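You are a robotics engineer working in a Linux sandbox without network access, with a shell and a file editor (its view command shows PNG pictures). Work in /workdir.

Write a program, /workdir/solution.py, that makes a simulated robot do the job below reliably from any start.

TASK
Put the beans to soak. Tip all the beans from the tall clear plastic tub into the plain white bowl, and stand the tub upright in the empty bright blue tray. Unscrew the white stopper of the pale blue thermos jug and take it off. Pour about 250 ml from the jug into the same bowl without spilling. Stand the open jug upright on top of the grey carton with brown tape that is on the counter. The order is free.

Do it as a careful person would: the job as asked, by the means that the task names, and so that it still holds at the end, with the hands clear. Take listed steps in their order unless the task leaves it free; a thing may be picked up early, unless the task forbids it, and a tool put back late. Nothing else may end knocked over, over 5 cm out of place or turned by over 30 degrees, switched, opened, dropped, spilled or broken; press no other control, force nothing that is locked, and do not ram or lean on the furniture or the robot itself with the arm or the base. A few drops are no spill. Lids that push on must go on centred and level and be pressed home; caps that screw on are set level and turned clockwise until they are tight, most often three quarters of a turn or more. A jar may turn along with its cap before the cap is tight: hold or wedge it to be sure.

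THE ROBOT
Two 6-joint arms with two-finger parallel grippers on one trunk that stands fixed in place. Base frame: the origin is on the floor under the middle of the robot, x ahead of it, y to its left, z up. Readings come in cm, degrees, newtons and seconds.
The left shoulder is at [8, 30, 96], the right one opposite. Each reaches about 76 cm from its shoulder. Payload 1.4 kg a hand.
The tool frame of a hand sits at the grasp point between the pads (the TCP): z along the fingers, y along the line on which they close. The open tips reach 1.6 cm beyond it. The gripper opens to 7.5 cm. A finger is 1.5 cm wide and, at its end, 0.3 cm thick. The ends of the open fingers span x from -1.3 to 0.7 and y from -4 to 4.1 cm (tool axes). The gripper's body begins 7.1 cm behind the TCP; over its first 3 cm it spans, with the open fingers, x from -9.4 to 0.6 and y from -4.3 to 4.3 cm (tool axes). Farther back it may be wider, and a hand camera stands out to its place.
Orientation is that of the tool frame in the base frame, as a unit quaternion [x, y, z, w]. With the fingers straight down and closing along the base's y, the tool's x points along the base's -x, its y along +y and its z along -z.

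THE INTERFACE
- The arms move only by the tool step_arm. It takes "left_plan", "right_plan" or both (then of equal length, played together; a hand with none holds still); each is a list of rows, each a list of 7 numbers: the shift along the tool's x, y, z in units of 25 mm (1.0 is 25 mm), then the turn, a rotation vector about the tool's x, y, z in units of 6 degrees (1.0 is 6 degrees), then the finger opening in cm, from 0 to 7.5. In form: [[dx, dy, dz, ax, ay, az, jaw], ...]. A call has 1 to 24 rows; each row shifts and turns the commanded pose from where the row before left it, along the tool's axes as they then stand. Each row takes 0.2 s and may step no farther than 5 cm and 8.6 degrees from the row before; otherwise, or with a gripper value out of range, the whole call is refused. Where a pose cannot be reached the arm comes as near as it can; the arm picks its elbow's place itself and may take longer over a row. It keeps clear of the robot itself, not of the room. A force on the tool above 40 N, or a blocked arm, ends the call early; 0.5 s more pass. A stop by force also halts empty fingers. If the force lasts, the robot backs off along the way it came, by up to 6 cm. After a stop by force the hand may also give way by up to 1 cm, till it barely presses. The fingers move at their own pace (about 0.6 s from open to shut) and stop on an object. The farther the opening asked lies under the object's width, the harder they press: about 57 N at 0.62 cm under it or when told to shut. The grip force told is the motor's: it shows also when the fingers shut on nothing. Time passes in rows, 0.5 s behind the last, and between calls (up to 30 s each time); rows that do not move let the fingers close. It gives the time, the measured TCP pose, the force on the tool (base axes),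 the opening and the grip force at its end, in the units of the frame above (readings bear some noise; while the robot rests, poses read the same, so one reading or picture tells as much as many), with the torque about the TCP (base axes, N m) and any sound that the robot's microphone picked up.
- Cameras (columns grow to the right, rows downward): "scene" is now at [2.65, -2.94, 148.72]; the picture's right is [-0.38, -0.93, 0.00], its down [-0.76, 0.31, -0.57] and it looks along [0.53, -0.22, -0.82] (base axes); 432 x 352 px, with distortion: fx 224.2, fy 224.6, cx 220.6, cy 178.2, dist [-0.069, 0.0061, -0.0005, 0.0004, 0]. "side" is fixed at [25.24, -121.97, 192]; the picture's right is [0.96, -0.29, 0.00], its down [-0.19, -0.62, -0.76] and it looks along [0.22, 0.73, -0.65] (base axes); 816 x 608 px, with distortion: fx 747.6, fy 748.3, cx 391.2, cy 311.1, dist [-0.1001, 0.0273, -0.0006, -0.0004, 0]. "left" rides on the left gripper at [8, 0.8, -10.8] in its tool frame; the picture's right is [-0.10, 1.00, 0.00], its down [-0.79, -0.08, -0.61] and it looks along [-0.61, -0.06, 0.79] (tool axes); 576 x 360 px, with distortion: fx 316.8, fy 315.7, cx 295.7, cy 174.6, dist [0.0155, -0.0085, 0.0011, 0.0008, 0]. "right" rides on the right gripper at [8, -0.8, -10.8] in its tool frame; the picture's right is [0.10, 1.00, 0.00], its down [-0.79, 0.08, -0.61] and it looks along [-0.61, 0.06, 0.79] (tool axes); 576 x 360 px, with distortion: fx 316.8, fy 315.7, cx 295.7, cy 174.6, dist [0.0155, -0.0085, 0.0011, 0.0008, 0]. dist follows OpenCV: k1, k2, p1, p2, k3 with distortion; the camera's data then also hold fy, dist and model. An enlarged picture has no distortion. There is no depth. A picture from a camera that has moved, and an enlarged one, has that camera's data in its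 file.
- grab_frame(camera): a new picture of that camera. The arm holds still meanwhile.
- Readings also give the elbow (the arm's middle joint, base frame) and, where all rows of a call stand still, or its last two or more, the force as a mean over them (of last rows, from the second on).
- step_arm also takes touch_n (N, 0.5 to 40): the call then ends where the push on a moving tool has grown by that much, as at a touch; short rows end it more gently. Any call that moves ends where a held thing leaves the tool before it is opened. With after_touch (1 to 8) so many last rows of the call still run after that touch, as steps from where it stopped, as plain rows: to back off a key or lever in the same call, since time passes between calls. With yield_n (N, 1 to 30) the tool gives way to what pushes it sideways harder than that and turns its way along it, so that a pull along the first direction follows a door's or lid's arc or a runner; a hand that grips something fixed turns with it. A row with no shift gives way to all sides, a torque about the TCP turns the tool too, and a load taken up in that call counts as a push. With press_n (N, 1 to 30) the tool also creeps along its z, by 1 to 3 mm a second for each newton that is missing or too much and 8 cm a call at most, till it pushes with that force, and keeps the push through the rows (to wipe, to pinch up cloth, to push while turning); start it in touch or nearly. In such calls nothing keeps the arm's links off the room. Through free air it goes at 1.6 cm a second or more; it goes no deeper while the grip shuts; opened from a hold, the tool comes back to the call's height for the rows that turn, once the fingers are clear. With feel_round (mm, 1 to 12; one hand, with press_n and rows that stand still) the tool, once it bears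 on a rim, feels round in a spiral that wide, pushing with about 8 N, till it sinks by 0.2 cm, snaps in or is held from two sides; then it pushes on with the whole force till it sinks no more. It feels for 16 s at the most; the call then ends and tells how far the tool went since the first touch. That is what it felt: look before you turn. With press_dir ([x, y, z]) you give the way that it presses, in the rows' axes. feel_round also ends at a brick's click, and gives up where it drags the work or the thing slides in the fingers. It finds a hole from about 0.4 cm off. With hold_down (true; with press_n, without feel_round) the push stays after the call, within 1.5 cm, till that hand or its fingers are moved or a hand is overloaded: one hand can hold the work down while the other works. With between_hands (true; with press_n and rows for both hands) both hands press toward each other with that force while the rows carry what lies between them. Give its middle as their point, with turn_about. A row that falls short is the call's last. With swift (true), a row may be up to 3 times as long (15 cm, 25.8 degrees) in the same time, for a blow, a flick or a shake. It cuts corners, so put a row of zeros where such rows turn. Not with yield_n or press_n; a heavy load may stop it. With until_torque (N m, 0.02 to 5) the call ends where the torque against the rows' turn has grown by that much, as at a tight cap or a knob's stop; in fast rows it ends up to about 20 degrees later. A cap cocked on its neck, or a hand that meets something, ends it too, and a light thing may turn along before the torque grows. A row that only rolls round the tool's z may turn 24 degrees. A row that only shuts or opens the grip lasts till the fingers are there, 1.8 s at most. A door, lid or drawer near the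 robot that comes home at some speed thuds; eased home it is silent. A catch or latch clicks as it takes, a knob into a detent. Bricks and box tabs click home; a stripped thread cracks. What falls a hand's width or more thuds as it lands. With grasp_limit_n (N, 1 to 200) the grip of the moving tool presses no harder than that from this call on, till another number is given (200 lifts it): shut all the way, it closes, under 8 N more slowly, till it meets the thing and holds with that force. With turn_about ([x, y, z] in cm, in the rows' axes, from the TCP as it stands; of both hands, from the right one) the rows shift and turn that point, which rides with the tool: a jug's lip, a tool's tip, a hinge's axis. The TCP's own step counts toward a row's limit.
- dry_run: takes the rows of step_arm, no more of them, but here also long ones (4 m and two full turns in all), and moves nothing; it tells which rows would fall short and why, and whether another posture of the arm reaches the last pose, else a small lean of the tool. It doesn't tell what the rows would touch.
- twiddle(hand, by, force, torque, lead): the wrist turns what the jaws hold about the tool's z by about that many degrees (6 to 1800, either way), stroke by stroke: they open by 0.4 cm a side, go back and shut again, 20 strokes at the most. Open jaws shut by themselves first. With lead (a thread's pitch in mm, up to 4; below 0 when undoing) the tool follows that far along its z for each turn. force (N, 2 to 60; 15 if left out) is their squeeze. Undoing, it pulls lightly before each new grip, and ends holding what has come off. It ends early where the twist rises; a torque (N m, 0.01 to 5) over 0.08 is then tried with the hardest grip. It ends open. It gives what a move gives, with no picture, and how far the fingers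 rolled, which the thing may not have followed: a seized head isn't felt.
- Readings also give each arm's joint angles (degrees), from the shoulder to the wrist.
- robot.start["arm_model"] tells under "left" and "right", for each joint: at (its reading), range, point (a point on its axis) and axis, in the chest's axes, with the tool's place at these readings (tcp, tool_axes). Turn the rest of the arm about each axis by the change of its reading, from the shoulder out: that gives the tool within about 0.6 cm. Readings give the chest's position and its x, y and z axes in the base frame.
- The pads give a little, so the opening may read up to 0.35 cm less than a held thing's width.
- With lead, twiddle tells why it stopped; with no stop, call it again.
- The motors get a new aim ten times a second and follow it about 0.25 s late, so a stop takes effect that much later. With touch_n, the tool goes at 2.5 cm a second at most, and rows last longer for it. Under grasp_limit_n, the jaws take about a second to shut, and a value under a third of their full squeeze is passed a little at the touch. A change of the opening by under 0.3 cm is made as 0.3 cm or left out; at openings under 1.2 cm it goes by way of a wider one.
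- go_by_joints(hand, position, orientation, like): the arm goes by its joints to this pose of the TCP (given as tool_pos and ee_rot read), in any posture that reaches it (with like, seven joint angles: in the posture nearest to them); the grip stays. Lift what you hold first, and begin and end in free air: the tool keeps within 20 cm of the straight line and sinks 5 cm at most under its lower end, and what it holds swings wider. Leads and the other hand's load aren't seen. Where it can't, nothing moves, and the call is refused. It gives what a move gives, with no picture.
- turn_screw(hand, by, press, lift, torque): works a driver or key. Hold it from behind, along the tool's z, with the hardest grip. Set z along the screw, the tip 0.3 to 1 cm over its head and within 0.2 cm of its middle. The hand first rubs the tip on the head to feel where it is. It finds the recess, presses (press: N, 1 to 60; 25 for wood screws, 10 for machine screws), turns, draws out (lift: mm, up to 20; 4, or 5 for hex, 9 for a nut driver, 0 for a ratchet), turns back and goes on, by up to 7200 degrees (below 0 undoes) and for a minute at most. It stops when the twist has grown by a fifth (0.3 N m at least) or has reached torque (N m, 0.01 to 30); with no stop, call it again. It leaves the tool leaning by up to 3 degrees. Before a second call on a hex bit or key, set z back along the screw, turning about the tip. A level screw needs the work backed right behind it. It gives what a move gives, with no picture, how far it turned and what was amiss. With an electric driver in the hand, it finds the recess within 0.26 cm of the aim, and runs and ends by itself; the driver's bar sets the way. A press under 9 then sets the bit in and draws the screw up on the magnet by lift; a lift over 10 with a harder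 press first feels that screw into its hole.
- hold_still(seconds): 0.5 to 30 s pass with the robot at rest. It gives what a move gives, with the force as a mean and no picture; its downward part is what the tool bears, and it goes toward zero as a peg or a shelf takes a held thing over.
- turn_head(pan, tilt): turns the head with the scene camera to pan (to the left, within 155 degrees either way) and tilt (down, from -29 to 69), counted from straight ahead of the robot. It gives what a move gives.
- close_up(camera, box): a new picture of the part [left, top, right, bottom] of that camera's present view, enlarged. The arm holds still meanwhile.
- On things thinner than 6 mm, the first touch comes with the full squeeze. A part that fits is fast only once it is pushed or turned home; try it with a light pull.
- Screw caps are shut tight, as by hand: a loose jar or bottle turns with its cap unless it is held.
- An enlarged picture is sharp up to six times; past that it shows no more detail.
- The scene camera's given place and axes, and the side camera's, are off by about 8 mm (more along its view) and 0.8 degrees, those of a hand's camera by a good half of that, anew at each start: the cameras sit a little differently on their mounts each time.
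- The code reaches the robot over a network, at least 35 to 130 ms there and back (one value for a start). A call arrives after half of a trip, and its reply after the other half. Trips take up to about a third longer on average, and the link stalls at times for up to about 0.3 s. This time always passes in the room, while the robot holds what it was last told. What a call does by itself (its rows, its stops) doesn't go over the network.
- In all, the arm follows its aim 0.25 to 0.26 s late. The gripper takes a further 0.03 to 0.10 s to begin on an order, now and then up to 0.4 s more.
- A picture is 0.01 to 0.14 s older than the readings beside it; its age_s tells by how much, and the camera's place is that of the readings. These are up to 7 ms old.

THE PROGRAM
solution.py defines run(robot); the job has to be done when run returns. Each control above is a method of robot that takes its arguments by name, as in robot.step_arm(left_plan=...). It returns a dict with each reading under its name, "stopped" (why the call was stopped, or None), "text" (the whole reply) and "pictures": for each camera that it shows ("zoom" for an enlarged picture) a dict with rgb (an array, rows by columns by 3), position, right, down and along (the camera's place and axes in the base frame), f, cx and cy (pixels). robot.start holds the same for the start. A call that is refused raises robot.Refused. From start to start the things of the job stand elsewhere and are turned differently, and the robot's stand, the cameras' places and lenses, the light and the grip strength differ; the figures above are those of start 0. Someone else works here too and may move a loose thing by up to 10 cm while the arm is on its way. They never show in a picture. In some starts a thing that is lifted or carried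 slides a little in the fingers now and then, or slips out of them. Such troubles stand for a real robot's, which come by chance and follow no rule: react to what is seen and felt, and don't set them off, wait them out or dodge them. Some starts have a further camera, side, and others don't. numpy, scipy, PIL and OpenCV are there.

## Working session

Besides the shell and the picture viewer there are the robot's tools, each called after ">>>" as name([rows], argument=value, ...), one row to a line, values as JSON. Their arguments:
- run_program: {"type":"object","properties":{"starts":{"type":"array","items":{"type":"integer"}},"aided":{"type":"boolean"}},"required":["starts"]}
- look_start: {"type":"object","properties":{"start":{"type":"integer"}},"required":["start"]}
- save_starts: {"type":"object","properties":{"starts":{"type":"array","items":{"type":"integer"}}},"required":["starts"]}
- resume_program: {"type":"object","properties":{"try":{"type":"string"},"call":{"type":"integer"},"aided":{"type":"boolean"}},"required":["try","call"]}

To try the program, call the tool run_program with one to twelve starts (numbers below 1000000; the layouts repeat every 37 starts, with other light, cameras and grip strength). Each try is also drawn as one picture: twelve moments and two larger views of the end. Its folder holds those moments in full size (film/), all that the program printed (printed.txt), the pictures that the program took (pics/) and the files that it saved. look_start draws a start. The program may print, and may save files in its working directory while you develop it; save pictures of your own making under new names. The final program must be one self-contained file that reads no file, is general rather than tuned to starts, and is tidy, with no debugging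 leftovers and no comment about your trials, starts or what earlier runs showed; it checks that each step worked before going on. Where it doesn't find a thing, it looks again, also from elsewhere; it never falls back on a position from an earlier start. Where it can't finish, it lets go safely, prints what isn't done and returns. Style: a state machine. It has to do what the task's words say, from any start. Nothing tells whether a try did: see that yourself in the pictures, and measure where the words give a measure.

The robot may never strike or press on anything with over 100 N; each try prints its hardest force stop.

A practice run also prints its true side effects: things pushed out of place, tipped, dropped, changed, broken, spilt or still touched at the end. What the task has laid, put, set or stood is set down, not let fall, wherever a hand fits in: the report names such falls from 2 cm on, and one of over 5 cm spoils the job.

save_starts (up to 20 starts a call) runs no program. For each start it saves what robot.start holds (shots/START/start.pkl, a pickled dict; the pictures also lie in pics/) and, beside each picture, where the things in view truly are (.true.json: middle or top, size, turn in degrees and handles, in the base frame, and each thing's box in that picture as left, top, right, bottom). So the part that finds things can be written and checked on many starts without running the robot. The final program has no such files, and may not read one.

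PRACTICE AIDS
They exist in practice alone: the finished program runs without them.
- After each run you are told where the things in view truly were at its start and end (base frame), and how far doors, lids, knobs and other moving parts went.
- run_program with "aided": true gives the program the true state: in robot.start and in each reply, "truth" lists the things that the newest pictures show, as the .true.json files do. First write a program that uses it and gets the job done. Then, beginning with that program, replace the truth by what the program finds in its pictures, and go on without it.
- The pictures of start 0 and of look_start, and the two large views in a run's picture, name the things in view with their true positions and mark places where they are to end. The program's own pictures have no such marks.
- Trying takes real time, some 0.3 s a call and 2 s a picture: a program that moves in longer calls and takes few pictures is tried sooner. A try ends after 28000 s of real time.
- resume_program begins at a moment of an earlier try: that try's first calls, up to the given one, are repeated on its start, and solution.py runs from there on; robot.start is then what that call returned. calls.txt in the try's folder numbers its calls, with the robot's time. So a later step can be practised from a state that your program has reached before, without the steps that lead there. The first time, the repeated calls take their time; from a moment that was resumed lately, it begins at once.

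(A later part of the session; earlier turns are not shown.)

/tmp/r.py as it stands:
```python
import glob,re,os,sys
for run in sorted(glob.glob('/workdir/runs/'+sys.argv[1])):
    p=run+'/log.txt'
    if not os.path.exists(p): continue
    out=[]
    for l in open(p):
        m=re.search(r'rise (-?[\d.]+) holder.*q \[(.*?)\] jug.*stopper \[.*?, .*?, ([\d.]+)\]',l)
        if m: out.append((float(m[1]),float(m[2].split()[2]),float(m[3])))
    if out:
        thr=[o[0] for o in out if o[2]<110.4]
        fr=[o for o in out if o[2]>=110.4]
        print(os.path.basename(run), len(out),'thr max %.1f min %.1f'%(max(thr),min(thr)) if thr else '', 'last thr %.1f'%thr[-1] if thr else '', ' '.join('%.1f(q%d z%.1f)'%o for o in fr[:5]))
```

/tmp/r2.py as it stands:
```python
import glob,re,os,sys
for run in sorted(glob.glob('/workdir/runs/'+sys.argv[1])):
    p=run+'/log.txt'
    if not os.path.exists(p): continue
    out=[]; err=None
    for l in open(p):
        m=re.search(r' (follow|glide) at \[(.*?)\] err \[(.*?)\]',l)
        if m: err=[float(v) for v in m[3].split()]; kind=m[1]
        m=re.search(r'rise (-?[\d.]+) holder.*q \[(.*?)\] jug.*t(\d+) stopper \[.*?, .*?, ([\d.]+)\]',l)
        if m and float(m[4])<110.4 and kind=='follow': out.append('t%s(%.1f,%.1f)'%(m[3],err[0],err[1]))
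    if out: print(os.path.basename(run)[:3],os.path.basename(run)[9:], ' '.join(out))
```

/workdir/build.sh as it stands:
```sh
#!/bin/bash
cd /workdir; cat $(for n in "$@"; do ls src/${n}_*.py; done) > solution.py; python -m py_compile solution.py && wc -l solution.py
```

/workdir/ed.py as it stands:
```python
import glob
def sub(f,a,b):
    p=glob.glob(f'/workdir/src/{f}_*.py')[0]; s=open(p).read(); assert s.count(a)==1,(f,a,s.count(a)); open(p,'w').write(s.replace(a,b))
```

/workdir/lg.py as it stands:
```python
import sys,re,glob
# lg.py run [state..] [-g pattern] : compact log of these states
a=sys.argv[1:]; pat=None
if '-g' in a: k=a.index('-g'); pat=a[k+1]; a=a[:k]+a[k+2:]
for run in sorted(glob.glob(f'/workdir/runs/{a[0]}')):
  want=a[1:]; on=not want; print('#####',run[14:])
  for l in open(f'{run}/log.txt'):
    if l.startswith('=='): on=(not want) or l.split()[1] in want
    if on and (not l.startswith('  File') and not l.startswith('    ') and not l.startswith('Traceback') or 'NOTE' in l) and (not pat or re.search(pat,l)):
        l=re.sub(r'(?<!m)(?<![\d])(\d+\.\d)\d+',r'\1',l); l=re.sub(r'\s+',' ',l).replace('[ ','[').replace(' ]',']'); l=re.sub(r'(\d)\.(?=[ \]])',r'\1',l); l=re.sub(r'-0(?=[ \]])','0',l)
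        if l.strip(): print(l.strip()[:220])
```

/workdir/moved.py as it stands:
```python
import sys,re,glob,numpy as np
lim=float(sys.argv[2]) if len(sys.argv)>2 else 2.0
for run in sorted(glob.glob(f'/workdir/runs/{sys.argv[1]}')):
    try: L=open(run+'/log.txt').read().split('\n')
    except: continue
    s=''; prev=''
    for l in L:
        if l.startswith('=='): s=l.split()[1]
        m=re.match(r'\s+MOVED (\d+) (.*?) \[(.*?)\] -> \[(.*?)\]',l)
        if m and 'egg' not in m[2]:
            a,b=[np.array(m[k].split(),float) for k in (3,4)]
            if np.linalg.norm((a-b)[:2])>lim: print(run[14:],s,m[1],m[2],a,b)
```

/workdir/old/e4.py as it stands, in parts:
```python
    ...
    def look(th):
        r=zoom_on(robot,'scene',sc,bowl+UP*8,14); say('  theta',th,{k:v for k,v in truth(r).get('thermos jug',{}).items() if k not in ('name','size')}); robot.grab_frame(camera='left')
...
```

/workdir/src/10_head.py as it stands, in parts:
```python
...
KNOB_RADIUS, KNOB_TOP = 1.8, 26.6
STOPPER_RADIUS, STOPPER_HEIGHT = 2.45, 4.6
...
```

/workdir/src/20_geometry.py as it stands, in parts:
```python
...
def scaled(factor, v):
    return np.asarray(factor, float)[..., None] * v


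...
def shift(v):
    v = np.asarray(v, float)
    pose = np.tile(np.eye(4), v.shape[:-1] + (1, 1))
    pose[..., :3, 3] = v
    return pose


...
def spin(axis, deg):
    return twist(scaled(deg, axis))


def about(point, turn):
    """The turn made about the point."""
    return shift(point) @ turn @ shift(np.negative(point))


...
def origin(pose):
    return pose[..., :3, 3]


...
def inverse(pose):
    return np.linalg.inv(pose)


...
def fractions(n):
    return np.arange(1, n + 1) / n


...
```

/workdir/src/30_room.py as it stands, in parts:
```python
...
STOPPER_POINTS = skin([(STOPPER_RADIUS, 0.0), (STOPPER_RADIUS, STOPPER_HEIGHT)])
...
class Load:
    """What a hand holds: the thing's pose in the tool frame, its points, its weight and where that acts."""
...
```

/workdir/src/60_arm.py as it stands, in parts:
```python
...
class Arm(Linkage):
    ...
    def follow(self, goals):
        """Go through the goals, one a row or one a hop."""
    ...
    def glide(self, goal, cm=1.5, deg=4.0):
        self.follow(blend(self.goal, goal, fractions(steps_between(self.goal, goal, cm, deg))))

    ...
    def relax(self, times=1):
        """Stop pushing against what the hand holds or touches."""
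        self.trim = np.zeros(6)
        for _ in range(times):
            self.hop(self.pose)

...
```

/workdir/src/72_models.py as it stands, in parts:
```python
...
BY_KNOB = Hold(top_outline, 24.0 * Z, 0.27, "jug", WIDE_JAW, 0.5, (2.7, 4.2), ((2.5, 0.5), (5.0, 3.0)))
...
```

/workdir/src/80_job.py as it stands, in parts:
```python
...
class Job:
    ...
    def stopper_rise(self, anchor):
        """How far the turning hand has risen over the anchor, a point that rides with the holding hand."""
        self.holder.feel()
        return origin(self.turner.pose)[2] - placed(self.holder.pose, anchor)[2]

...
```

```bash
cd /workdir && python - <<'E'
from ed import sub
sub(80,'''        start, drift = (first + last) / 2, np.zeros(3)
''','''        start, t = (first + last) / 2, fractions(16)
''')
sub(80,'''            t = fractions(math.ceil((last - start) / 6.0))
            turning = shift(jug.at + scaled(t, drift + pull * Z)) @ spin(Z, t * (last - start)) @ shift(-jug.at)
            arm.follow(turning @ gripped)
            if self.stopper_rise(anchor) > 1.3:
                arm.glide(shift(1.5 * Z) @ turning[-3] @ gripped, 0.5)
                if self.stopper_rise(anchor) > 2.4 and arm.opening > BY_KNOB.openings[0]:
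                    arm.source = shift(jug.at + (KNOB_TOP - STOPPER_HEIGHT) * Z)
                    arm.load = Load("stopper", inverse(gripped) @ arm.source, STOPPER_POINTS)
                    arm.glide(shift(2.5 * Z) @ arm.goal, 0.8)
                    return self.stow_stopper
            drift += (origin(arm.pose) - origin(arm.goal)) * (1.0, 1.0, 0.0)
            start = first
            arm.relax(2)
''','''            stroke = about(jug.at, spin(Z, t * (last - start))) @ gripped
            arm.follow(shift(scaled(pull * t, Z)) @ stroke)
            if self.stopper_rise(anchor) > 1.2:
                arm.glide(shift(5.3 * Z) @ stroke[-5], 0.6)
                if self.stopper_rise(anchor) > 2.8 and arm.opening > BY_KNOB.openings[0]:
                    arm.source = shift(jug.at + (KNOB_TOP - STOPPER_HEIGHT) * Z)
                    arm.load = Load("stopper", inverse(gripped) @ arm.source, STOPPER_POINTS)
                    arm.glide(shift(1.5 * Z) @ arm.goal, 0.8)
                    return self.stow_stopper
            arm.glide(stroke[-1], 0.8)                  # a stopper that is loose is set back, not let fall
            start = first
            arm.relax(2)
''')
sub(72,'0.5, (2.7, 4.2),','0.5, (2.7, 4.5),')
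sub(80,'''        moved = match > max(staying + 0.13, look.least_match)
''','''        moved = match > max(staying + 0.13, look.least_match) and abs(origin(pose)[2] - old.at[2]) < 4.5
''')
E
./build.sh 10 20 30 40 50 60 70 72 74 80 95 96 && (seq 0 36 | xargs -P 2 -n1 python fake.py 2>&1 | cut -c1-150 | tail -40)
```

```text
2012 solution.py
The bowl holds 224 ml.
17 left sim 437 calls 392 cpu 4 3
The bowl holds 224 ml.
19 left sim 365 calls 318 cpu 3 2
The bowl holds 224 ml.
18 left sim 397 calls 345 cpu 4 2
The bowl holds 224 ml.
20 left sim 385 calls 334 cpu 4 2
The bowl holds 224 ml.
21 left sim 486 calls 438 cpu 4 3
The bowl holds 224 ml.
22 left sim 390 calls 341 cpu 3 2
The bowl holds 224 ml.
23 left sim 391 calls 341 cpu 4 2
The bowl holds 224 ml.
24 left sim 425 calls 379 cpu 4 3
The bowl holds 224 ml.
25 left sim 435 calls 390 cpu 4 3
The bowl holds 224 ml.
26 left sim 388 calls 340 cpu 4 2
The bowl holds 224 ml.
27 left sim 447 calls 400 cpu 4 3
The bowl holds 224 ml.
28 left sim 385 calls 334 cpu 4 2
The bowl holds 224 ml.
29 left sim 332 calls 277 cpu 3 1
The bowl holds 224 ml.
30 left sim 435 calls 389 cpu 4 3
The bowl holds 224 ml.
31 left sim 389 calls 337 cpu 4 2
The bowl holds 224 ml.
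32 right sim 442 calls 397 cpu 4 3
The bowl holds 224 ml.
33 left sim 432 calls 386 cpu 4 3
The bowl holds 224 ml.
34 right sim 396 calls 347 cpu 3 2
The bowl holds 224 ml.
35 left sim 386 calls 336 cpu 4 2
The bowl holds 224 ml.
36 left sim 343 calls 288 cpu 3 1
```

>>> run_program(starts=[59,63,47,58,97,70,74,75,42,44,51,103], aided=true)

```text
start 59: the program ran to its end; ended at 517 s after 458 calls; force stops 0; side effects: none; picture: runs/035_start59/film.png
truly, at the start (base frame, cm): bean tub middle [42.2, -44.6, 90.5], turned 80.0 degrees; noodle bowl middle [41.3, -20.4, 89.2], turned 27.0 degrees; blue tray top [79.8, -14.1, 85.3], turned -84.0 degrees; thermos jug middle [44.2, 16.4, 97.1], turned 138.0 degrees; spare straw carton middle [68.1, 19.7, 89.5], turned -79.0 degrees; thermos stopper middle [46.4, 14.4, 109.3], turned 138.0 degrees; kettle switch middle [61.6, -50.2, 88.8], turned to 0.0 degrees (shut 0.0, open 14.0); stock drawer middle [50.6, 12.7, 70.4], slid to 0.0 (shut 0.0, open 33.0); tool drawer middle [50.6, -43.8, 70.4], slid to 0.0 (shut 0.0, open 33.0)
truly, at the end (base frame, cm): bean tub middle [71.4, -20.7, 90.8], turned 93.0 degrees; noodle bowl middle [41.3, -20.4, 89.2], turned 27.0 degrees; blue tray top [79.7, -14.2, 85.3], turned -84.0 degrees; thermos jug middle [67.0, 22.6, 106.1], turned 123.0 degrees; spare straw carton middle [68.1, 19.7, 89.5], turned -79.0 degrees; thermos stopper middle [35.3, -62.6, 87.3], turned 164.0 degrees; large preserved egg middle [48.8, 80.4, 92.5], turned -95.0 degrees
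truly, parts that move: kettle switch turns from 0 (shut) to 14 (open) degrees: 0 at the start, 0 to 0 on the way, 0 at the end; stock drawer slides from 0 (shut) to 330 (open) mm: 0 at the start, 0 to 0 on the way, 0 at the end; tool drawer slides from 0 (shut) to 330 (open) mm: 0 at the start, 0 to 0 on the way, 0 at the end; kettle lid turns from 0 (shut) to 82 (open) degrees: -0 at the start, -0 to -0 on the way, -0 at the end; spray bottle trigger turns from 0 (shut) to 20 (open) degrees: -0 at the start, -0 to -0 on the way, -0 at the end
The bowl holds 236 ml.

start 63: the program ran to its end; ended at 645 s after 576 calls; force stops 0; side effects: none; picture: runs/035_start63/film.png
truly, at the start (base frame, cm): bean tub middle [49.5, -28.5, 90.5], turned 165.0 degrees; noodle bowl middle [48.4, -3.5, 89.2], turned 77.0 degrees; blue tray top [84.0, -5.6, 85.3], turned -97.0 degrees; thermos jug middle [51.9, 21.8, 97.1], turned 144.0 degrees; spare straw carton middle [74.9, 24.7, 89.5], turned -85.0 degrees; kettle switch middle [61.6, -40.2, 88.8], turned to 0.0 degrees (shut 0.0, open 14.0); thermos stopper middle [54.3, 20.0, 109.3], turned 144.0 degrees; kettle middle [71.5, -41.3, 96.4], turned -110.0 degrees; kettle base middle [72.6, -38.3, 86.1], turned -110.0 degrees
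truly, at the end (base frame, cm): bean tub middle [73.5, -10.7, 90.8], turned -124.0 degrees; noodle bowl middle [48.4, -3.5, 89.2], turned 77.0 degrees; blue tray top [83.8, -5.8, 85.3], turned -97.0 degrees; thermos jug middle [73.9, 27.3, 106.1], turned 122.0 degrees; spare straw carton middle [74.9, 24.7, 89.5], turned -85.0 degrees; thermos stopper middle [35.9, -45.7, 87.3], turned 112.0 degrees
truly, parts that move: kettle switch turns from 0 (shut) to 14 (open) degrees: 0 at the start, 0 to 0 on the way, 0 at the end; stock drawer slides from 0 (shut) to 330 (open) mm: 0 at the start, 0 to 0 on the way, 0 at the end; tool drawer slides from 0 (shut) to 330 (open) mm: 0 at the start, 0 to 0 on the way, 0 at the end; kettle lid turns from 0 (shut) to 82 (open) degrees: -0 at the start, -0 to -0 on the way, -0 at the end
unscrew: the right arm was stopped in row 2 (right hand): the held thing left the tool; the commanded pose is now the measured one
The bowl holds 255 ml.

start 47: the program ran to its end; ended at 485 s after 442 calls; force stops 0; side effects: none; picture: runs/035_start47/film.png
truly, at the start (base frame, cm): bean tub middle [47.9, -40.9, 90.5], turned -109.0 degrees; noodle bowl middle [46.2, -13.1, 89.2], turned -170.0 degrees; blue tray top [79.0, -19.0, 85.3], turned 0.0 degrees; thermos jug middle [35.3, 20.4, 97.1], turned 119.0 degrees; spare straw carton middle [72.7, 13.5, 89.5], turned -177.0 degrees; stock drawer middle [50.6, 12.7, 70.4], slid to 0.0 (shut 0.0, open 33.0); thermos stopper middle [36.7, 17.8, 109.3], turned 119.0 degrees; tool drawer middle [50.6, -43.8, 70.4], slid to 0.0 (shut 0.0, open 33.0); kettle switch middle [61.6, -50.2, 88.8], turned to 0.0 degrees (shut 0.0, open 14.0); sponge middle [62.0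, 63.0, 86.6]; bag drawer middle [50.7, 64.0, 70.5], slid to 0.0 (shut 0.0, open 33.0); kettle middle [71.5, -51.3, 96.4], turned -110.0 degrees; kettle base middle [72.6, -48.3, 86.1], turned -110.0 degrees; kettle lid middle [72.5, -48.7, 106.5], turned to -0.0 degrees (shut 0.0, open 82.0)
truly, at the end (base frame, cm): bean tub middle [77.6, -23.9, 90.8], turned -62.0 degrees; noodle bowl middle [46.2, -13.1, 89.2], turned -170.0 degrees; blue tray top [79.0, -19.0, 85.3], turned 0.0 degrees; thermos jug middle [68.9, 17.0, 106.0], turned 115.0 degrees; spare straw carton middle [72.7, 13.5, 89.5], turned -177.0 degrees; thermos stopper middle [38.8, -58.3, 87.3], turned 117.0 degrees; large preserved egg middle [48.8, 80.4, 92.5], turned -95.0 degrees; wiping cloth middle [38.1, 91.6, 86.5], its own corners [[35.0, 88.1, 85.3], [29.4, 96.3, 86.4], [40.9, 103.8, 86.6], [39.4, 84.0, 87.4]], 48% lying open
truly, parts that move: stock drawer slides from 0 (shut) to 330 (open) mm: 0 at the start, 0 to 0 on the way, 0 at the end; tool drawer slides from 0 (shut) to 330 (open) mm: 0 at the start, 0 to 0 on the way, 0 at the end; kettle switch turns from 0 (shut) to 14 (open) degrees: 0 at the start, 0 to 0 on the way, 0 at the end; bag drawer slides from 0 (shut) to 330 (open) mm: 0 at the start, 0 to 0 on the way, 0 at the end; kettle lid turns from 0 (shut) to 82 (open) degrees: -0 at the start, -0 to -0 on the way, -0 at the end
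The bowl holds 260 ml.

start 58: the program ran to its end; ended at 665 s after 626 calls; force stops 0; side effects: none; picture: runs/035_start58/film.png
truly, at the start (base frame, cm): bean tub middle [48.6, -14.5, 90.5], turned -82.0 degrees; noodle bowl middle [49.5, 12.1, 89.2], turned 180.0 degrees; blue tray top [84.1, 17.5, 85.3], turned -174.0 degrees; thermos jug middle [45.5, 47.9, 97.1], turned -65.0 degrees; spare straw carton middle [70.1, 53.8, 89.5], turned 105.0 degrees; kettle switch middle [61.6, -20.2, 88.8], turned to 0.0 degrees (shut 0.0, open 14.0); stock drawer middle [50.6, 42.7, 70.4], slid to 0.0 (shut 0.0, open 33.0); tool drawer middle [50.6, -13.8, 70.4], slid to 0.0 (shut 0.0, open 33.0); thermos stopper middle [44.3, 50.6, 109.3], turned -65.0 degrees; kettle middle [71.5, -21.3, 96.4], turned -110.0 degrees; kettle base middle [72.6, -18.3, 86.1], turned -110.0 degrees; kettle lid middle [72.5, -18.7, 106.5], turned to -0.0 degrees (shut 0.0, open 82.0)
truly, at the end (base frame, cm): bean tub middle [82.0, 22.7, 90.8], turned -65.0 degrees; noodle bowl middle [49.5, 12.1, 89.2], turned 180.0 degrees; blue tray top [84.1, 17.5, 85.3], turned -174.0 degrees; thermos jug middle [65.9, 53.8, 106.1], turned 175.0 degrees; spare straw carton middle [70.1, 53.8, 89.5], turned 105.0 degrees; thermos stopper middle [40.0, -37.9, 87.3], turned 162.0 degrees
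truly, parts that move: kettle switch turns from 0 (shut) to 14 (open) degrees: 0 at the start, 0 to 0 on the way, 0 at the end; stock drawer slides from 0 (shut) to 330 (open) mm: 0 at the start, 0 to 0 on the way, 0 at the end; tool drawer slides from 0 (shut) to 330 (open) mm: 0 at the start, 0 to 0 on the way, 0 at the end; kettle lid turns from 0 (shut) to 82 (open) degrees: -0 at the start, -0 to -0 on the way, -0 at the end
The bowl holds 241 ml.

start 97: the program ran to its end; ended at 557 s after 549 calls; force stops 0; side effects: none; picture: runs/035_start97/film.png
truly, at the start (base frame, cm): bean tub middle [35.4, -20.2, 90.5], turned -104.0 degrees; noodle bowl middle [52.8, -15.3, 89.2], turned -3.0 degrees; blue tray top [79.4, -7.0, 85.3], turned -170.0 degrees; thermos jug middle [40.6, 28.9, 97.1], turned 153.0 degrees; spare straw carton middle [70.8, 27.7, 89.5], turned -81.0 degrees; tool drawer middle [50.6, -33.8, 70.4], slid to 0.0 (shut 0.0, open 33.0); kettle switch middle [61.6, -40.2, 88.8], turned to 0.0 degrees (shut 0.0, open 14.0); thermos stopper middle [43.2, 27.5, 109.3], turned 153.0 degrees; stock drawer middle [50.6, 22.7, 70.4], slid to 0.0 (shut 0.0, open 33.0); kettle middle [71.5, -41.3, 96.4], turned -110.0 degrees; kettle base middle [72.6, -38.3, 86.1], turned -110.0 degrees; kettle lid middle [72.5, -38.7, 106.5], turned to -0.0 degrees (shut 0.0, open 82.0); sponge middle [62.0, 73.0, 86.6]
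truly, at the end (base frame, cm): bean tub middle [37.0, -22.7, 90.5], turned -86.0 degrees; noodle bowl middle [52.8, -15.3, 89.2], turned -3.0 degrees; blue tray top [79.4, -7.0, 85.3], turned -170.0 degrees; thermos jug middle [67.6, 29.3, 106.0], turned 145.0 degrees; spare straw carton middle [70.8, 27.7, 89.5], turned -81.0 degrees; thermos stopper middle [40.4, -46.2, 87.3], turned 168.0 degrees
truly, parts that move: tool drawer slides from 0 (shut) to 330 (open) mm: 0 at the start, 0 to 0 on the way, 0 at the end; kettle switch turns from 0 (shut) to 14 (open) degrees: 0 at the start, 0 to 0 on the way, 0 at the end; stock drawer slides from 0 (shut) to 330 (open) mm: 0 at the start, 0 to 0 on the way, 0 at the end; kettle lid turns from 0 (shut) to 82 (open) degrees: -0 at the start, -0 to -0 on the way, -0 at the end
The bowl holds 250 ml.
tip_beans: the tub does not reach the bowl
tip_beans: the tub does not reach the bowl
tip_beans: the tub does not reach the bowl
tip_beans: the tub does not reach the bowl
tip_beans: the tub does not reach the bowl
tip_beans: the tub does not reach the bowl
tip_beans: the tub does not reach the bowl
Not done: the beans are not all in the bowl
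Not done: the tub does not stand in the tray

start 70: the program ran to its end; ended at 548 s after 530 calls; force stops 0; side effects: none; picture: runs/035_start70/film.png
truly, at the start (base frame, cm): bean tub middle [43.6, -52.7, 90.5], turned 173.0 degrees; noodle bowl middle [42.6, -18.5, 89.2], turned -144.0 degrees; blue tray top [82.0, -13.3, 85.3], turned 87.0 degrees; thermos jug middle [42.0, 11.8, 97.1], turned -101.0 degrees; spare straw carton middle [69.6, 29.2, 89.5], turned 168.0 degrees; thermos stopper middle [42.6, 14.7, 109.3], turned -101.0 degrees; stock drawer middle [50.6, 12.7, 70.4], slid to 0.0 (shut 0.0, open 33.0); tool drawer middle [50.6, -43.8, 70.4], slid to 0.0 (shut 0.0, open 33.0); kettle switch middle [61.6, -50.2, 88.8], turned to 0.0 degrees (shut 0.0, open 14.0); sponge middle [62.0, 63.0, 86.6]
truly, at the end (base frame, cm): bean tub middle [72.6, -18.0, 90.8], turned -156.0 degrees; noodle bowl middle [41.1, -18.6, 89.2], turned -143.0 degrees; blue tray top [80.8, -13.3, 85.3], turned 86.0 degrees; thermos jug middle [65.1, 31.6, 106.0], turned 125.0 degrees; spare straw carton middle [69.6, 29.2, 89.5], turned 168.0 degrees; thermos stopper middle [38.6, -42.7, 87.3], turned 161.0 degrees; large preserved egg middle [48.8, 80.4, 92.5], turned -95.0 degrees
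truly, parts that move: stock drawer slides from 0 (shut) to 330 (open) mm: 0 at the start, 0 to 0 on the way, 0 at the end; tool drawer slides from 0 (shut) to 330 (open) mm: 0 at the start, 0 to 0 on the way, 0 at the end; kettle switch turns from 0 (shut) to 14 (open) degrees: 0 at the start, 0 to 0 on the way, 0 at the end; kettle lid turns from 0 (shut) to 82 (open) degrees: -0 at the start, -0 to -0 on the way, -0 at the end; spray bottle trigger turns from 0 (shut) to 20 (open) degrees: -0 at the start, -0 to -0 on the way, -0 at the end
The bowl holds 246 ml.

start 74: the program ran to its end; ended at 606 s after 559 calls; force stops 0; side effects: none; picture: runs/035_start74/film.png
truly, at the start (base frame, cm): bean tub middle [39.3, -58.6, 90.5], turned 24.0 degrees; noodle bowl middle [48.4, -33.1, 89.2], turned -16.0 degrees; blue tray top [86.9, -23.8, 85.3], turned 86.0 degrees; thermos jug middle [45.4, 3.0, 97.1], turned 108.0 degrees; spare straw carton middle [67.1, 8.0, 89.5], turned -101.0 degrees; sponge middle [62.0, 53.0, 86.6]; bag drawer middle [50.7, 54.0, 70.5], slid to 0.0 (shut 0.0, open 33.0); tool drawer middle [50.6, -53.8, 70.4], slid to 0.0 (shut 0.0, open 33.0); stock drawer middle [50.6, 2.7, 70.4], slid to 0.0 (shut 0.0, open 33.0); thermos stopper middle [46.3, 0.2, 109.3], turned 108.0 degrees; kettle switch middle [61.6, -60.2, 88.8], turned to 0.0 degrees (shut 0.0, open 14.0); large preserved egg middle [48.8, 70.4, 92.5], turned -95.0 degrees; small preserved egg middle [53.7, 71.7, 87.2], turned 90.0 degrees
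truly, at the end (base frame, cm): bean tub middle [79.5, -25.7, 90.8], turned 86.0 degrees; noodle bowl middle [48.4, -33.1, 89.2], turned -16.0 degrees; blue tray top [86.9, -23.8, 85.3], turned 86.0 degrees; thermos jug middle [64.6, 3.0, 106.0], turned -98.0 degrees; spare straw carton middle [67.1, 8.0, 89.5], turned -101.0 degrees; wiping cloth middle [38.1, 81.6, 86.5], its own corners [[35.0, 78.1, 85.3], [29.4, 86.3, 86.4], [40.9, 93.8, 86.6], [39.4, 74.0, 87.4]], 48% lying open; large preserved egg middle [48.8, 70.4, 92.5], turned -95.0 degrees; large preserved egg middle [49.3, 75.8, 92.5], turned 85.0 degrees; large preserved egg middle [49.7, 81.2, 92.5], turned -96.0 degrees
truly, parts that move: bag drawer slides from 0 (shut) to 330 (open) mm: 0 at the start, 0 to 0 on the way, 0 at the end; tool drawer slides from 0 (shut) to 330 (open) mm: 0 at the start, 0 to 0 on the way, 0 at the end; stock drawer slides from 0 (shut) to 330 (open) mm: 0 at the start, 0 to 0 on the way, 0 at the end; kettle switch turns from 0 (shut) to 14 (open) degrees: 0 at the start, 0 to 0 on the way, 0 at the end; large egg box lid turns from 0 (shut) to 170 (open) degrees: -0 at the start, -0 to -0 on the way, -0 at the end; kettle lid turns from 0 (shut) to 82 (open) degrees: -0 at the start, -0 to -0 on the way, -0 at the end
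The bowl holds 241 ml.

start 75: the program ran to its end; ended at 424 s after 398 calls; force stops 0; side effects: none; picture: runs/035_start75/film.png
truly, at the start (base frame, cm): bean tub middle [50.7, -47.7, 90.5], turned -157.0 degrees; noodle bowl middle [50.1, -25.0, 89.2], turned -78.0 degrees; blue tray top [87.9, -25.4, 85.3], turned -83.0 degrees; thermos jug middle [43.3, 8.4, 97.1], turned 52.0 degrees; spare straw carton middle [73.7, 8.6, 89.5], turned -97.0 degrees; tool drawer middle [50.6, -53.8, 70.4], slid to 0.0 (shut 0.0, open 33.0); thermos stopper middle [41.5, 6.0, 109.3], turned 52.0 degrees; sponge middle [62.0, 53.0, 86.6]; kettle switch middle [61.6, -60.2, 88.8], turned to 0.0 degrees (shut 0.0, open 14.0); stock drawer middle [50.6, 2.7, 70.4], slid to 0.0 (shut 0.0, open 33.0); large preserved egg middle [48.8, 70.4, 92.5], turned -95.0 degrees; small preserved egg middle [53.7, 71.7, 87.2], turned 90.0 degrees; kettle middle [71.5, -61.3, 96.4], turned -110.0 degrees; kettle base middle [72.6, -58.3, 86.1], turned -110.0 degrees
truly, at the end (base frame, cm): bean tub middle [79.3, -32.8, 90.8], turned -78.0 degrees; noodle bowl middle [50.1, -25.0, 89.2], turned -78.0 degrees; blue tray top [87.9, -25.4, 85.3], turned -83.0 degrees; thermos jug middle [73.8, 11.7, 106.1], turned 113.0 degrees; spare straw carton middle [73.9, 8.8, 89.5], turned -98.0 degrees; thermos stopper middle [35.1, -65.3, 87.3], turned 108.0 degrees; wiping cloth middle [38.1, 81.6, 86.5], its own corners [[35.0, 78.1, 85.3], [29.4, 86.3, 86.4], [40.9, 93.8, 86.6], [39.4, 74.0, 87.4]], 48% lying open; large preserved egg middle [48.8, 70.4, 92.5], turned -95.0 degrees; large preserved egg middle [49.3, 75.8, 92.5], turned 85.0 degrees; small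 preserved egg middle [48.5, 76.8, 87.2], turned 89.0 degrees; large preserved egg middle [49.7, 81.2, 92.5], turned -96.0 degrees
truly, parts that move: tool drawer slides from 0 (shut) to 330 (open) mm: 0 at the start, 0 to 0 on the way, 0 at the end; kettle switch turns from 0 (shut) to 14 (open) degrees: 0 at the start, 0 to 0 on the way, 0 at the end; stock drawer slides from 0 (shut) to 330 (open) mm: 0 at the start, 0 to 0 on the way, 0 at the end; large egg box lid turns from 0 (shut) to 170 (open) degrees: -0 at the start, -0 to -0 on the way, -0 at the end; bag drawer slides from 0 (shut) to 330 (open) mm: 0 at the start, 0 to 0 on the way, 0 at the end; kettle lid turns from 0 (shut) to 82 (open) degrees: -0 at the start, -0 to -0 on the way, -0 at the end; spray bottle trigger turns from 0 (shut) to 20 (open) degrees: -0 at the start, -0 to -0 on the way, -0 at the end
The bowl holds 265 ml.

start 42: the program ran to its end; ended at 437 s after 386 calls; force stops 0; side effects: none; picture: runs/035_start42/film.png
truly, at the start (base frame, cm): bean tub middle [37.6, -44.5, 90.5], turned 175.0 degrees; noodle bowl middle [50.4, -12.8, 89.2], turned -80.0 degrees; blue tray top [79.0, -19.0, 85.3], turned 0.0 degrees; thermos jug middle [45.0, 18.7, 97.1], turned 104.0 degrees; spare straw carton middle [67.8, 24.0, 89.5], turned -96.0 degrees; thermos stopper middle [45.7, 15.8, 109.3], turned 104.0 degrees; stock drawer middle [50.6, 12.7, 70.4], slid to 0.0 (shut 0.0, open 33.0); kettle switch middle [61.6, -50.2, 88.8], turned to 0.0 degrees (shut 0.0, open 14.0); tool drawer middle [50.6, -43.8, 70.4], slid to 0.0 (shut 0.0, open 33.0); bag drawer middle [50.7, 64.0, 70.5], slid to 0.0 (shut 0.0, open 33.0)
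truly, at the end (base frame, cm): bean tub middle [77.5, -26.0, 90.8], turned -64.0 degrees; noodle bowl middle [50.4, -12.8, 89.2], turned -80.0 degrees; blue tray top [79.0, -19.0, 85.3], turned 0.0 degrees; thermos jug middle [64.0, 26.5, 106.0], turned 129.0 degrees; spare straw carton middle [67.8, 24.0, 89.5], turned -96.0 degrees; thermos stopper middle [46.4, -57.8, 87.3], turned -157.0 degrees; large preserved egg middle [48.8, 80.4, 92.5], turned -95.0 degrees; wiping cloth middle [38.1, 91.6, 86.5], its own corners [[35.0, 88.1, 85.3], [29.4, 96.3, 86.4], [40.9, 103.8, 86.6], [39.4, 84.0, 87.4]], 48% lying open
truly, parts that move: stock drawer slides from 0 (shut) to 330 (open) mm: 0 at the start, 0 to 0 on the way, 0 at the end; kettle switch turns from 0 (shut) to 14 (open) degrees: 0 at the start, 0 to 0 on the way, 0 at the end; tool drawer slides from 0 (shut) to 330 (open) mm: 0 at the start, 0 to 0 on the way, 0 at the end; bag drawer slides from 0 (shut) to 330 (open) mm: 0 at the start, 0 to 0 on the way, 0 at the end; kettle lid turns from 0 (shut) to 82 (open) degrees: -0 at the start, -0 to -0 on the way, -0 at the end; spray bottle trigger turns from 0 (shut) to 20 (open) degrees: -0 at the start, -0 to -0 on the way, -0 at the end
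The bowl holds 241 ml.

start 44: the program ran to its end; ended at 510 s after 471 calls; force stops 0; side effects: none; picture: runs/035_start44/film.png
truly, at the start (base frame, cm): bean tub middle [45.2, -52.6, 90.5], turned -110.0 degrees; noodle bowl middle [49.5, -20.1, 89.2], turned 57.0 degrees; blue tray top [87.2, -15.1, 85.3], turned 80.0 degrees; thermos jug middle [37.4, 10.2, 97.1], turned 169.0 degrees; spare straw carton middle [79.5, 11.7, 89.5], turned -2.0 degrees; stock drawer middle [50.6, 12.7, 70.4], slid to 0.0 (shut 0.0, open 33.0); thermos stopper middle [40.3, 9.7, 109.3], turned 169.0 degrees; tool drawer middle [50.6, -43.8, 70.4], slid to 0.0 (shut 0.0, open 33.0); kettle switch middle [61.6, -50.2, 88.8], turned to 0.0 degrees (shut 0.0, open 14.0); sponge middle [62.0, 63.0, 86.6]; kettle middle [71.5, -51.3, 96.4], turned -110.0 degrees; kettle base middle [72.6, -48.3, 86.1], turned -110.0 degrees
truly, at the end (base frame, cm): bean tub middle [80.6, -14.1, 90.8], turned -53.0 degrees; noodle bowl middle [49.5, -20.1, 89.2], turned 57.0 degrees; blue tray top [87.2, -15.1, 85.3], turned 80.0 degrees; thermos jug middle [75.7, 14.6, 106.0], turned 113.0 degrees; spare straw carton middle [79.5, 11.7, 89.5], turned -2.0 degrees; thermos stopper middle [38.9, -38.1, 87.3], turned 148.0 degrees; large preserved egg middle [48.8, 80.4, 92.5], turned -95.0 degrees; wiping cloth middle [38.1, 91.6, 86.5], its own corners [[35.0, 88.1, 85.3], [29.4, 96.3, 86.4], [40.9, 103.8, 86.6], [39.4, 84.0, 87.4]], 48% lying open
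truly, parts that move: stock drawer slides from 0 (shut) to 330 (open) mm: 0 at the start, 0 to 0 on the way, 0 at the end; tool drawer slides from 0 (shut) to 330 (open) mm: 0 at the start, 0 to 0 on the way, 0 at the end; kettle switch turns from 0 (shut) to 14 (open) degrees: 0 at the start, 0 to 0 on the way, 0 at the end; kettle lid turns from 0 (shut) to 82 (open) degrees: -0 at the start, -0 to -0 on the way, -0 at the end
The bowl holds 232 ml.

start 51: the program ran to its end; ended at 553 s after 539 calls; force stops 0; side effects: none; picture: runs/035_start51/film.png
truly, at the start (base frame, cm): bean tub middle [37.0, -28.8, 90.5], turned 117.0 degrees; noodle bowl middle [42.8, -7.5, 89.2], turned -153.0 degrees; blue tray top [79.4, -7.9, 85.3], turned -171.0 degrees; thermos jug middle [44.3, 18.2, 97.1], turned -135.0 degrees; spare straw carton middle [70.9, 38.1, 89.5], turned 57.0 degrees; kettle switch middle [61.6, -40.2, 88.8], turned to 0.0 degrees (shut 0.0, open 14.0); tool drawer middle [50.6, -33.8, 70.4], slid to 0.0 (shut 0.0, open 33.0); kettle base middle [72.6, -38.3, 86.1], turned -110.0 degrees; kettle middle [71.5, -41.3, 96.4], turned -110.0 degrees; thermos stopper middle [46.4, 20.3, 109.3], turned -135.0 degrees; stock drawer middle [50.6, 22.7, 70.4], slid to 0.0 (shut 0.0, open 33.0); kettle lid middle [72.5, -38.7, 106.5], turned to -0.0 degrees (shut 0.0, open 82.0); blue tray middle [79.4, -7.9, 88.7], turned -171.0 degrees
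truly, at the end (base frame, cm): bean tub middle [76.7, -14.5, 90.8], turned 125.0 degrees; noodle bowl middle [42.8, -7.5, 89.2], turned -153.0 degrees; blue tray top [79.3, -8.0, 85.3], turned -171.0 degrees; thermos jug middle [68.1, 40.3, 106.1], turned 133.0 degrees; spare straw carton middle [70.9, 38.1, 89.5], turned 57.0 degrees; thermos stopper middle [43.3, -50.3, 87.3], turned 163.0 degrees
truly, parts that move: kettle switch turns from 0 (shut) to 14 (open) degrees: 0 at the start, 0 to 0 on the way, 0 at the end; tool drawer slides from 0 (shut) to 330 (open) mm: 0 at the start, 0 to 0 on the way, 0 at the end; stock drawer slides from 0 (shut) to 330 (open) mm: 0 at the start, 0 to 0 on the way, 0 at the end; kettle lid turns from 0 (shut) to 82 (open) degrees: -0 at the start, -0 to -0 on the way, -0 at the end; spray bottle trigger turns from 0 (shut) to 20 (open) degrees: -0 at the start, -0 to -0 on the way, -0 at the end
The bowl holds 255 ml.

start 103: the program ran to its end; ended at 436 s after 379 calls; force stops 0; side effects: none; picture: runs/035_start103/film.png
truly, at the start (base frame, cm): bean tub middle [39.4, -42.5, 90.5], turned -29.0 degrees; noodle bowl middle [46.2, -14.2, 89.2], turned -44.0 degrees; blue tray top [79.7, -11.4, 85.3], turned -81.0 degrees; thermos jug middle [42.4, 21.4, 97.1], turned 30.0 degrees; spare straw carton middle [78.8, 12.7, 89.5], turned 1.0 degrees; thermos stopper middle [39.8, 19.9, 109.3], turned 30.0 degrees; tool drawer middle [55.6, -38.8, 70.4], slid to 0.0 (shut 0.0, open 33.0); stock drawer middle [55.6, 17.7, 70.4], slid to 0.0 (shut 0.0, open 33.0); bag drawer middle [55.7, 69.0, 70.5], slid to 0.0 (shut 0.0, open 33.0); kettle switch middle [66.6, -45.2, 88.8], turned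 to 0.0 degrees (shut 0.0, open 14.0); sponge middle [67.0, 68.0, 86.6]
truly, at the end (base frame, cm): bean tub middle [74.2, -17.2, 90.8], turned 60.0 degrees; noodle bowl middle [46.2, -14.2, 89.2], turned -44.0 degrees; blue tray top [79.7, -11.4, 85.3], turned -81.0 degrees; thermos jug middle [74.0, 15.9, 106.0], turned 112.0 degrees; spare straw carton middle [78.8, 12.7, 89.5], turned 1.0 degrees; thermos stopper middle [44.9, -57.3, 87.3], turned 140.0 degrees
truly, parts that move: tool drawer slides from 0 (shut) to 330 (open) mm: 0 at the start, 0 to 0 on the way, 0 at the end; stock drawer slides from 0 (shut) to 330 (open) mm: 0 at the start, 0 to 0 on the way, 0 at the end; bag drawer slides from 0 (shut) to 330 (open) mm: 0 at the start, 0 to 0 on the way, 0 at the end; kettle switch turns from 0 (shut) to 14 (open) degrees: 0 at the start, 0 to 0 on the way, 0 at the end; kettle lid turns from 0 (shut) to 82 (open) degrees: -0 at the start, -0 to -0 on the way, -0 at the end
The bowl holds 246 ml.
```

```bash
cd /workdir; python /tmp/r.py '035*' | cut -c1-170; python /tmp/r2.py '035*' | cut -c1-150; python lg.py '035_start63' unscrew recover let_go review -g 'rise|SETB|==|NOTE|follow|glide|set_jaw' | cut -c1-185 | grep -v "op 7" | tail -42
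```

```text
035_start103 8 thr max 0.2 min -0.5 last thr 0.2 2.6(q46 z112.8) 4.2(q59 z113.8)
035_start42 8 thr max -0.4 min -0.6 last thr -0.4 2.5(q47 z113.0) 4.2(q61 z114.1)
035_start44 8 thr max 0.8 min -0.2 last thr 0.7 2.5(q63 z111.8) 4.6(q71 z113.6)
035_start47 8 thr max 0.5 min 0.3 last thr 0.5 2.5(q50 z112.1) 4.4(q64 z114.1)
035_start51 8 thr max 0.1 min -0.3 last thr -0.2 2.6(q43 z112.8) 4.0(q61 z114.2)
035_start58 13 thr max 0.4 min -0.3 last thr 0.4 2.1(q20 z111.6) 3.5(q21 z113.3)
035_start59 8 thr max 0.0 min -0.2 last thr 0.0 2.6(q24 z112.5) 4.3(q52 z114.3)
035_start63 10 thr max 1.9 min -0.2 last thr 1.0 4.8(q22 z113.0) 4.9(q37 z114.2)
035_start70 8 thr max 0.5 min 0.1 last thr 0.3 2.3(q68 z112.2) 4.6(q78 z114.7)
035_start74 8 thr max 0.3 min -0.1 last thr -0.0 2.5(q72 z112.5) 4.7(q80 z114.9)
035_start75 8 thr max 0.1 min -0.5 last thr 0.0 2.5(q64 z112.5) 4.6(q71 z114.3)
035_start97 9 thr max 0.4 min 0.2 last thr 0.3 2.6(q45 z112.3) 4.2(q58 z114.1)
035 103 t1(0.8,0.2) t1(1.3,0.2) t1(1.3,0.3) t2(1.4,0.2) t3(1.8,0.2) t3(2.0,0.2)
035 42 t1(0.3,0.1) t1(0.5,0.5) t1(0.5,0.5) t1(0.8,0.4) t1(0.9,0.4) t2(1.6,0.2)
035 44 t1(0.5,-0.2) t2(0.8,-0.2) t2(0.7,-0.1) t2(0.5,-0.2) t3(1.2,-0.3) t3(1.3,-0.2)
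035 47 t0(-0.0,-0.1) t0(-0.3,0.1) t0(-0.3,-0.0) t0(-0.5,0.1) t0(-0.3,0.1) t0(-0.3,0.1)
035 51 t1(0.3,0.3) t1(-0.1,0.5) t2(-0.0,0.5) t2(-0.2,0.9) t1(0.2,0.7) t1(0.3,0.8)
035 58 t0(1.6,-0.6) t0(0.0,-0.3) t0(-0.2,-0.3) t0(-0.1,-0.4) t0(-0.2,-0.3) t0(-0.2,-0.4) t0(-0.1,-0.4) t0(-0.1,-0.4) t1(-0.0,-0.3) t0(-0.2,-0.5) t0(-0
035 59 t0(0.1,0.1) t0(0.1,0.4) t0(0.1,0.4) t0(0.0,0.4) t0(0.2,0.5) t0(0.3,0.3)
035 63 t0(0.6,-0.2) t0(0.7,0.1) t1(0.7,0.2) t1(0.7,0.2) t0(0.4,-0.1) t2(0.6,0.3) t3(1.2,0.2)
035 70 t0(-0.2,-0.0) t2(-0.7,0.4) t2(-0.7,0.4) t2(-0.7,0.4) t1(-0.6,0.4) t1(-0.3,0.2)
035 74 t0(-0.3,0.1) t0(0.3,0.8) t0(0.2,0.7) t0(0.1,0.9) t0(-0.0,0.7) t0(0.1,0.7)
035 75 t0(0.4,0.1) t1(0.9,0.3) t1(0.7,0.3) t1(0.9,0.2) t2(1.4,0.0) t2(1.4,-0.0)
035 97 t0(-0.1,-0.1) t0(-0.2,0.1) t0(-0.2,0.1) t0(-0.3,0.1) t0(-0.3,0.1) t0(-0.3,0.2) t0(-0.2,0.0)
rise 0.0 holder [53.9 26.3 94.3] q [38 48 37 21 40 -16] jug [49.3, 20.0, 97.1] y66 t0 stopper [48.1, 17.3, 109.5] y-172 t1
[165 177] r glide at [47.6 17.2 111.3] err [0.6 0.1 0.1] [0 -4 0] W 0.0 op 3.6 F 53
[184 197] r set_jaw at [47.4 16.8 111.1] err [0 0 0.4] [0 0 0] W 0.0 op 3.6 F 52
[187 203] r follow at [47.8 17.3 111.1] err [0.7 0.2 -0.4] [0 -3 -1] W 0.0 op 3.6 F 53
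rise 0.1 holder [53.9 26.3 94.3] q [38 50 32 24 39 -16] jug [49.3, 20.0, 97.2] y66 t1 stopper [48.3, 17.3, 109.6] y-89 t1
[189 205] r glide at [47.7 17.4 111.2] err [0.7 0.2 0.2] [0 -4 0] W 0.0 op 3.6 F 53
[205 223] r set_jaw at [47.2 16.8 110.6] err [0.1 0 0.1] [0 0 0] W 0.0 op 3.6 F 53
[208 229] r follow at [47.6 17.1 110.7] err [0.7 0.2 -0.4] [0 -4 -1] W 0.0 op 3.6 F 53
rise 0.1 holder [53.9 26.3 94.3] q [38 48 38 20 39 -16] jug [49.3, 19.9, 97.2] y66 t1 stopper [48.3, 17.2, 109.7] y-6 t1
[210 232] r glide at [47.5 17.1 110.7] err [0.6 0.2 0.1] [0 -4 -1] W 0.0 op 3.6 F 53
NOTE 228 step_arm stopped in row 2 (right hand): the held thing left the tool; the commanded pose is now the measured one
[228 250] r set_jaw at [47.1 16.8 111.8] err [0 0 0] [0 0 0] W 0.0 op 0.0 F 39
!! SETBACK unscrew Setback('the right arm was stopped in row 2 (right hand): the held thing left the tool; the commanded pose is now the measured one')
== recover 228 t250 real 814
== let_go 230 t252 real 818
[241 270] l glide at [53.9 26.3 94.3] err [0 0 0] [0 0 0] W 0.0 op 3.9 F 0
[242 272] l glide at [50 28.2 93.9] err [0.1 -0.1 -0.5] [0 1 0] W 0.0 op 3.9 F 0
[243 274] l glide at [46.3 30.4 95.4] err [0.4 0 0.1] [0 0 0] W 0.0 op 3.9 F 0
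== review 245 t279 real 898
== unscrew 276 t308 real 1050
[286 322] r set_jaw at [48.1 17 110.8] err [0 0 -0.1] [0 0 0] W 0.0 op 3.7 F 53
[289 328] r follow at [48.4 16.9 110.6] err [0.4 -0.1 -0.7] [-1 -2 -1] W 0.0 op 3.7 F 52
rise -0.2 holder [53.9 26.9 94.6] q [39 43 44 19 45 -13] jug [49.2, 19.9, 97.1] y66 t0 stopper [48.0, 17.2, 109.7] y32 t0
[291 330] r glide at [48.4 16.9 110.7] err [0.4 -0.1 -0.2] [-1 -2 -1] W 0.0 op 3.7 F 53
[304 345] r set_jaw at [47.8 16.6 110.7] err [0.1 0 0.2] [0 0 0] W 0.0 op 3.6 F 53
[307 351] r follow at [48.7 16.8 112.8] err [0.6 0.3 -0.4] [-1 -3 -1] W 0.0 op 3.6 F 53
rise 1.9 holder [53.9 26.8 94.7] q [38 54 20 31 45 -14] jug [49.6, 19.6, 97.3] y68 t2 stopper [49.0, 16.8, 110.0] y107 t3
[309 353] r glide at [49 16.8 111.3] err [1 0.3 -4.6] [-5 2 0] W 0.0 op 3.6 F 53
rise 0.4 holder [53.9 26.9 94.7] q [42 43 39 25 66 -8] jug [49.6, 19.6, 97.3] y68 t3 stopper [49.2, 16.8, 110.0] y89 t3
[311 357] r glide at [48.4 16.4 110.9] err [0.3 -0.2 0.2] [-1 -1 -1] W 0.0 op 3.6 F 54
[328 374] r set_jaw at [48.5 16.9 111.1] err [0 -0.2 0.1] [-2 0 0] W 0.0 op 3.4 F 53
[331 380] r follow at [49.1 17.5 112.4] err [1.2 0.2 -1.3] [-1 -4 -2] W 0.0 op 3.1 F 53
rise 1.0 holder [53.9 26.8 94.7] q [39 51 26 28 46 -18] jug [49.7, 19.5, 97.4] y69 t3 stopper [49.3, 16.7, 110.1] y-180 t3
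[333 382] r glide at [48.8 17.5 111.7] err [0.9 0.2 0.5] [0 -4 -1] W 0.0 op 3.1 F 53
[350 400] r set_jaw at [48.1 16.7 110.2] err [0 -0.1 -0.4] [-1 0 0] W 0.0 op 3.5 F 53
[353 406] r follow at [47.7 16.7 115.1] err [-0.4 -0.1 2.3] [2 -3 0] W 0.0 op 3.5 F 53
rise 4.8 holder [53.8 26.8 94.6] q [38 50 22 29 43 -12] jug [49.3, 19.7, 97.1] y67 t0 stopper [48.1, 16.4, 113.0] y-104 t5
[355 408] r glide at [48.6 16.9 115.1] err [0.5 0.1 -0.4] [0 0 0] W 0.0 op 3.5 F 53
rise 4.9 holder [53.8 26.8 94.6] q [42 41 37 24 66 -5] jug [49.3, 19.7, 97.1] y67 t0 stopper [49.0, 16.5, 114.2] y-123 t4
[357 411] r glide at [48 16.6 117.9] err [-0.1 -0.2 0.8] [0 -1 0] W 0.0 op 3.5 F 53
== review 505 t543 real 2664
== review 575 t644 real 3008
```

```bash
cd /workdir && python lg.py '035_start97' take_tub tip_beans | cut -c1-200 | head -40; python moved.py '035*' | cut -c1-200 | head -30
```

```text
##### 035_start97
== take_tub 402 t390 real 2281
#120 inspect tub m0.95 [36 -20.5 84.8] y151 t0.7 guess [0 -0.1 -0.2] t0.0 true [35.4 -20.2 85] y-104 t0
#121 inspect tub m0.23 [40.1 -23.1 87.2] y147 t2.5 guess [-3.3 1.8 2.2] t0.0 true [35.4 -20.2 85] y-104 t0
standing tub [35.9 -20.4 85] 151
[407 406] l travel at [33.2 -11.6 94.4] err [-0.3 0.2 -0.1] [0 0 0] W 0.0 op 7.4 F 0
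#122 inspect tub m0.96 [35.9 -20.4 84.9] y151 t0.6 guess [0 0 -0.1] t0.0 true [35.4 -20.2 85] y-104 t0
[408 406] l settle at [33.2 -11.6 94.4] err [-0.3 0.2 -0.1] [0 0 0] W 0.0 op 7.4 F 0
#123 sight tub m0.58 off [1.3 -1.7 2.9] rot [3 -2 2] bias [0 0 0] tub [35.4, -20.2, 90.5] y-104 t0 stopper [40.4, -46.2, 87.3] y168 t0
[410 408] l glide at [34.5 -14.9 92.3] err [0.1 0.2 0.3] [-1 0 0] W 0.0 op 7.4 F 0
[411 409] l settle at [33.9 -15.8 93.2] err [0 0 0] [0 0 0] W 0.0 op 7.4 F 0
#124 sight tub m0.63 off [0.5 -0.7 1] rot [2 -4 -2] bias [-0.8 -1 1.8] tub [35.4, -20.2, 90.5] y-104 t0 stopper [40.4, -46.2, 87.3] y168 t0
[413 411] l glide at [35.8 -20.3 92.2] err [-0.1 0.1 0.2] [0 0 0] W 0.0 op 7.4 F 0
[413 411] l settle at [35.8 -20.3 92.2] err [-0.1 0.1 0.2] [0 0 0] W 0.0 op 7.4 F 0
#125 sight tub m0.56 off [-0.4 0.1 -0.6] rot [3 -3 -1] bias [-1.3 -1.7 2.8] tub [35.4, -20.2, 90.5] y-104 t0 stopper [40.4, -46.2, 87.3] y168 t0
[415 412] l hop at [35.9 -20.7 92.6] err [0 -0.3 0.6] [0 0 0] W 0.0 op 7.4 F 0
[416 413] l settle at [35.8 -20.4 92] err [-0.1 0 0] [0 0 0] W 0.0 op 7.4 F 0
#126 sight tub m0.63 off [-0.2 0.1 0] rot [2 -6 1] bias [-1.3 -1.3 2.2] tub [35.4, -20.2, 90.5] y-104 t0 stopper [40.4, -46.2, 87.3] y168 t0
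[418 415] l set_jaw at [35.8 -20.7 92.1] err [-0.1 -0.1 0] [0 0 0] W 0.0 op 7.1 F 41
[419 416] l relax at [35.8 -20.7 92.1] err [0 0 0.1] [0 0 0] W 0.0 op 7.1 F 40
[424 419] l lift at [35.1 -21.3 95.8] err [0.1 0.1 -1.3] [1 0 0] W 1.5 op 7.1 F 41
== tip_beans 424 t419 real 2355
#127 sight tub m0.61 off [0.5 -0.2 0.4] rot [2 -7 0] bias [-0.5 -0.4 2.2] tub [35.4, -20.1, 94.1] y-104 t1 stopper [40.4, -46.2, 87.3] y168 t0
!! SETBACK tip_beans Setback('the tub does not reach the bowl')
== tip_beans 427 t422 real 2365
#128 sight tub m0.60 off [0 0 0] rot [0 0 0] bias [-0.5 -0.4 2.2] tub [35.3, -20.2, 94.1] y-104 t1 stopper [40.4, -46.2, 87.3] y168 t0
!! SETBACK tip_beans Setback('the tub does not reach the bowl')
== tip_beans 430 t425 real 2373
#129 sight tub m0.59 off [0 0 0] rot [0 1 0] bias [-0.5 -0.4 2.2] tub [35.3, -20.2, 94.2] y-104 t1 stopper [40.4, -46.2, 87.3] y168 t0
!! SETBACK tip_beans Setback('the tub does not reach the bowl')
== take_tub 453 t450 real 2450
#135 inspect tub m0.95 [36 -20.2 84.9] y146 t0.8 guess [0.3 0.1 -0.1] t0.0 true [35.5 -20 85] y-103 t0
#136 inspect tub m0.39 [39.2 -22.4 81.4] y149 t2.0 guess [-3.9 2.4 -3.6] t0.0 true [35.5 -20 85] y-103 t0
standing tub [36 -20.2 85] 146
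[458 461] l travel at [33.5 -11.5 94.8] err [-0.1 0 0.3] [0 0 0] W 0.0 op 7.5 F 0
#137 inspect tub m0.95 [36 -20.2 84.8] y146 t0.9 guess [0 0 -0.2] t0.0 true [35.5 -20 85] y-103 t0
[459 461] l settle at [33.5 -11.5 94.8] err [-0.1 0 0.3] [0 0 0] W 0.0 op 7.5 F 0
#138 sight tub m0.58 off [1.4 -1.7 2.9] rot [3 -3 1] bias [0 0 0] tub [35.5, -20.0, 90.5] y-103 t0 stopper [40.4, -46.2, 87.3] y168 t0
[461 464] l glide at [34.4 -14.7 92.3] err [-0.1 0.2 0.3] [0 0 0] W 0.0 op 7.5 F 0
[461 464] l settle at [33.9 -15.4 93.4] err [-0.1 0.2 0.3] [0 0 0] W 0.0 op 7.5 F 0
```

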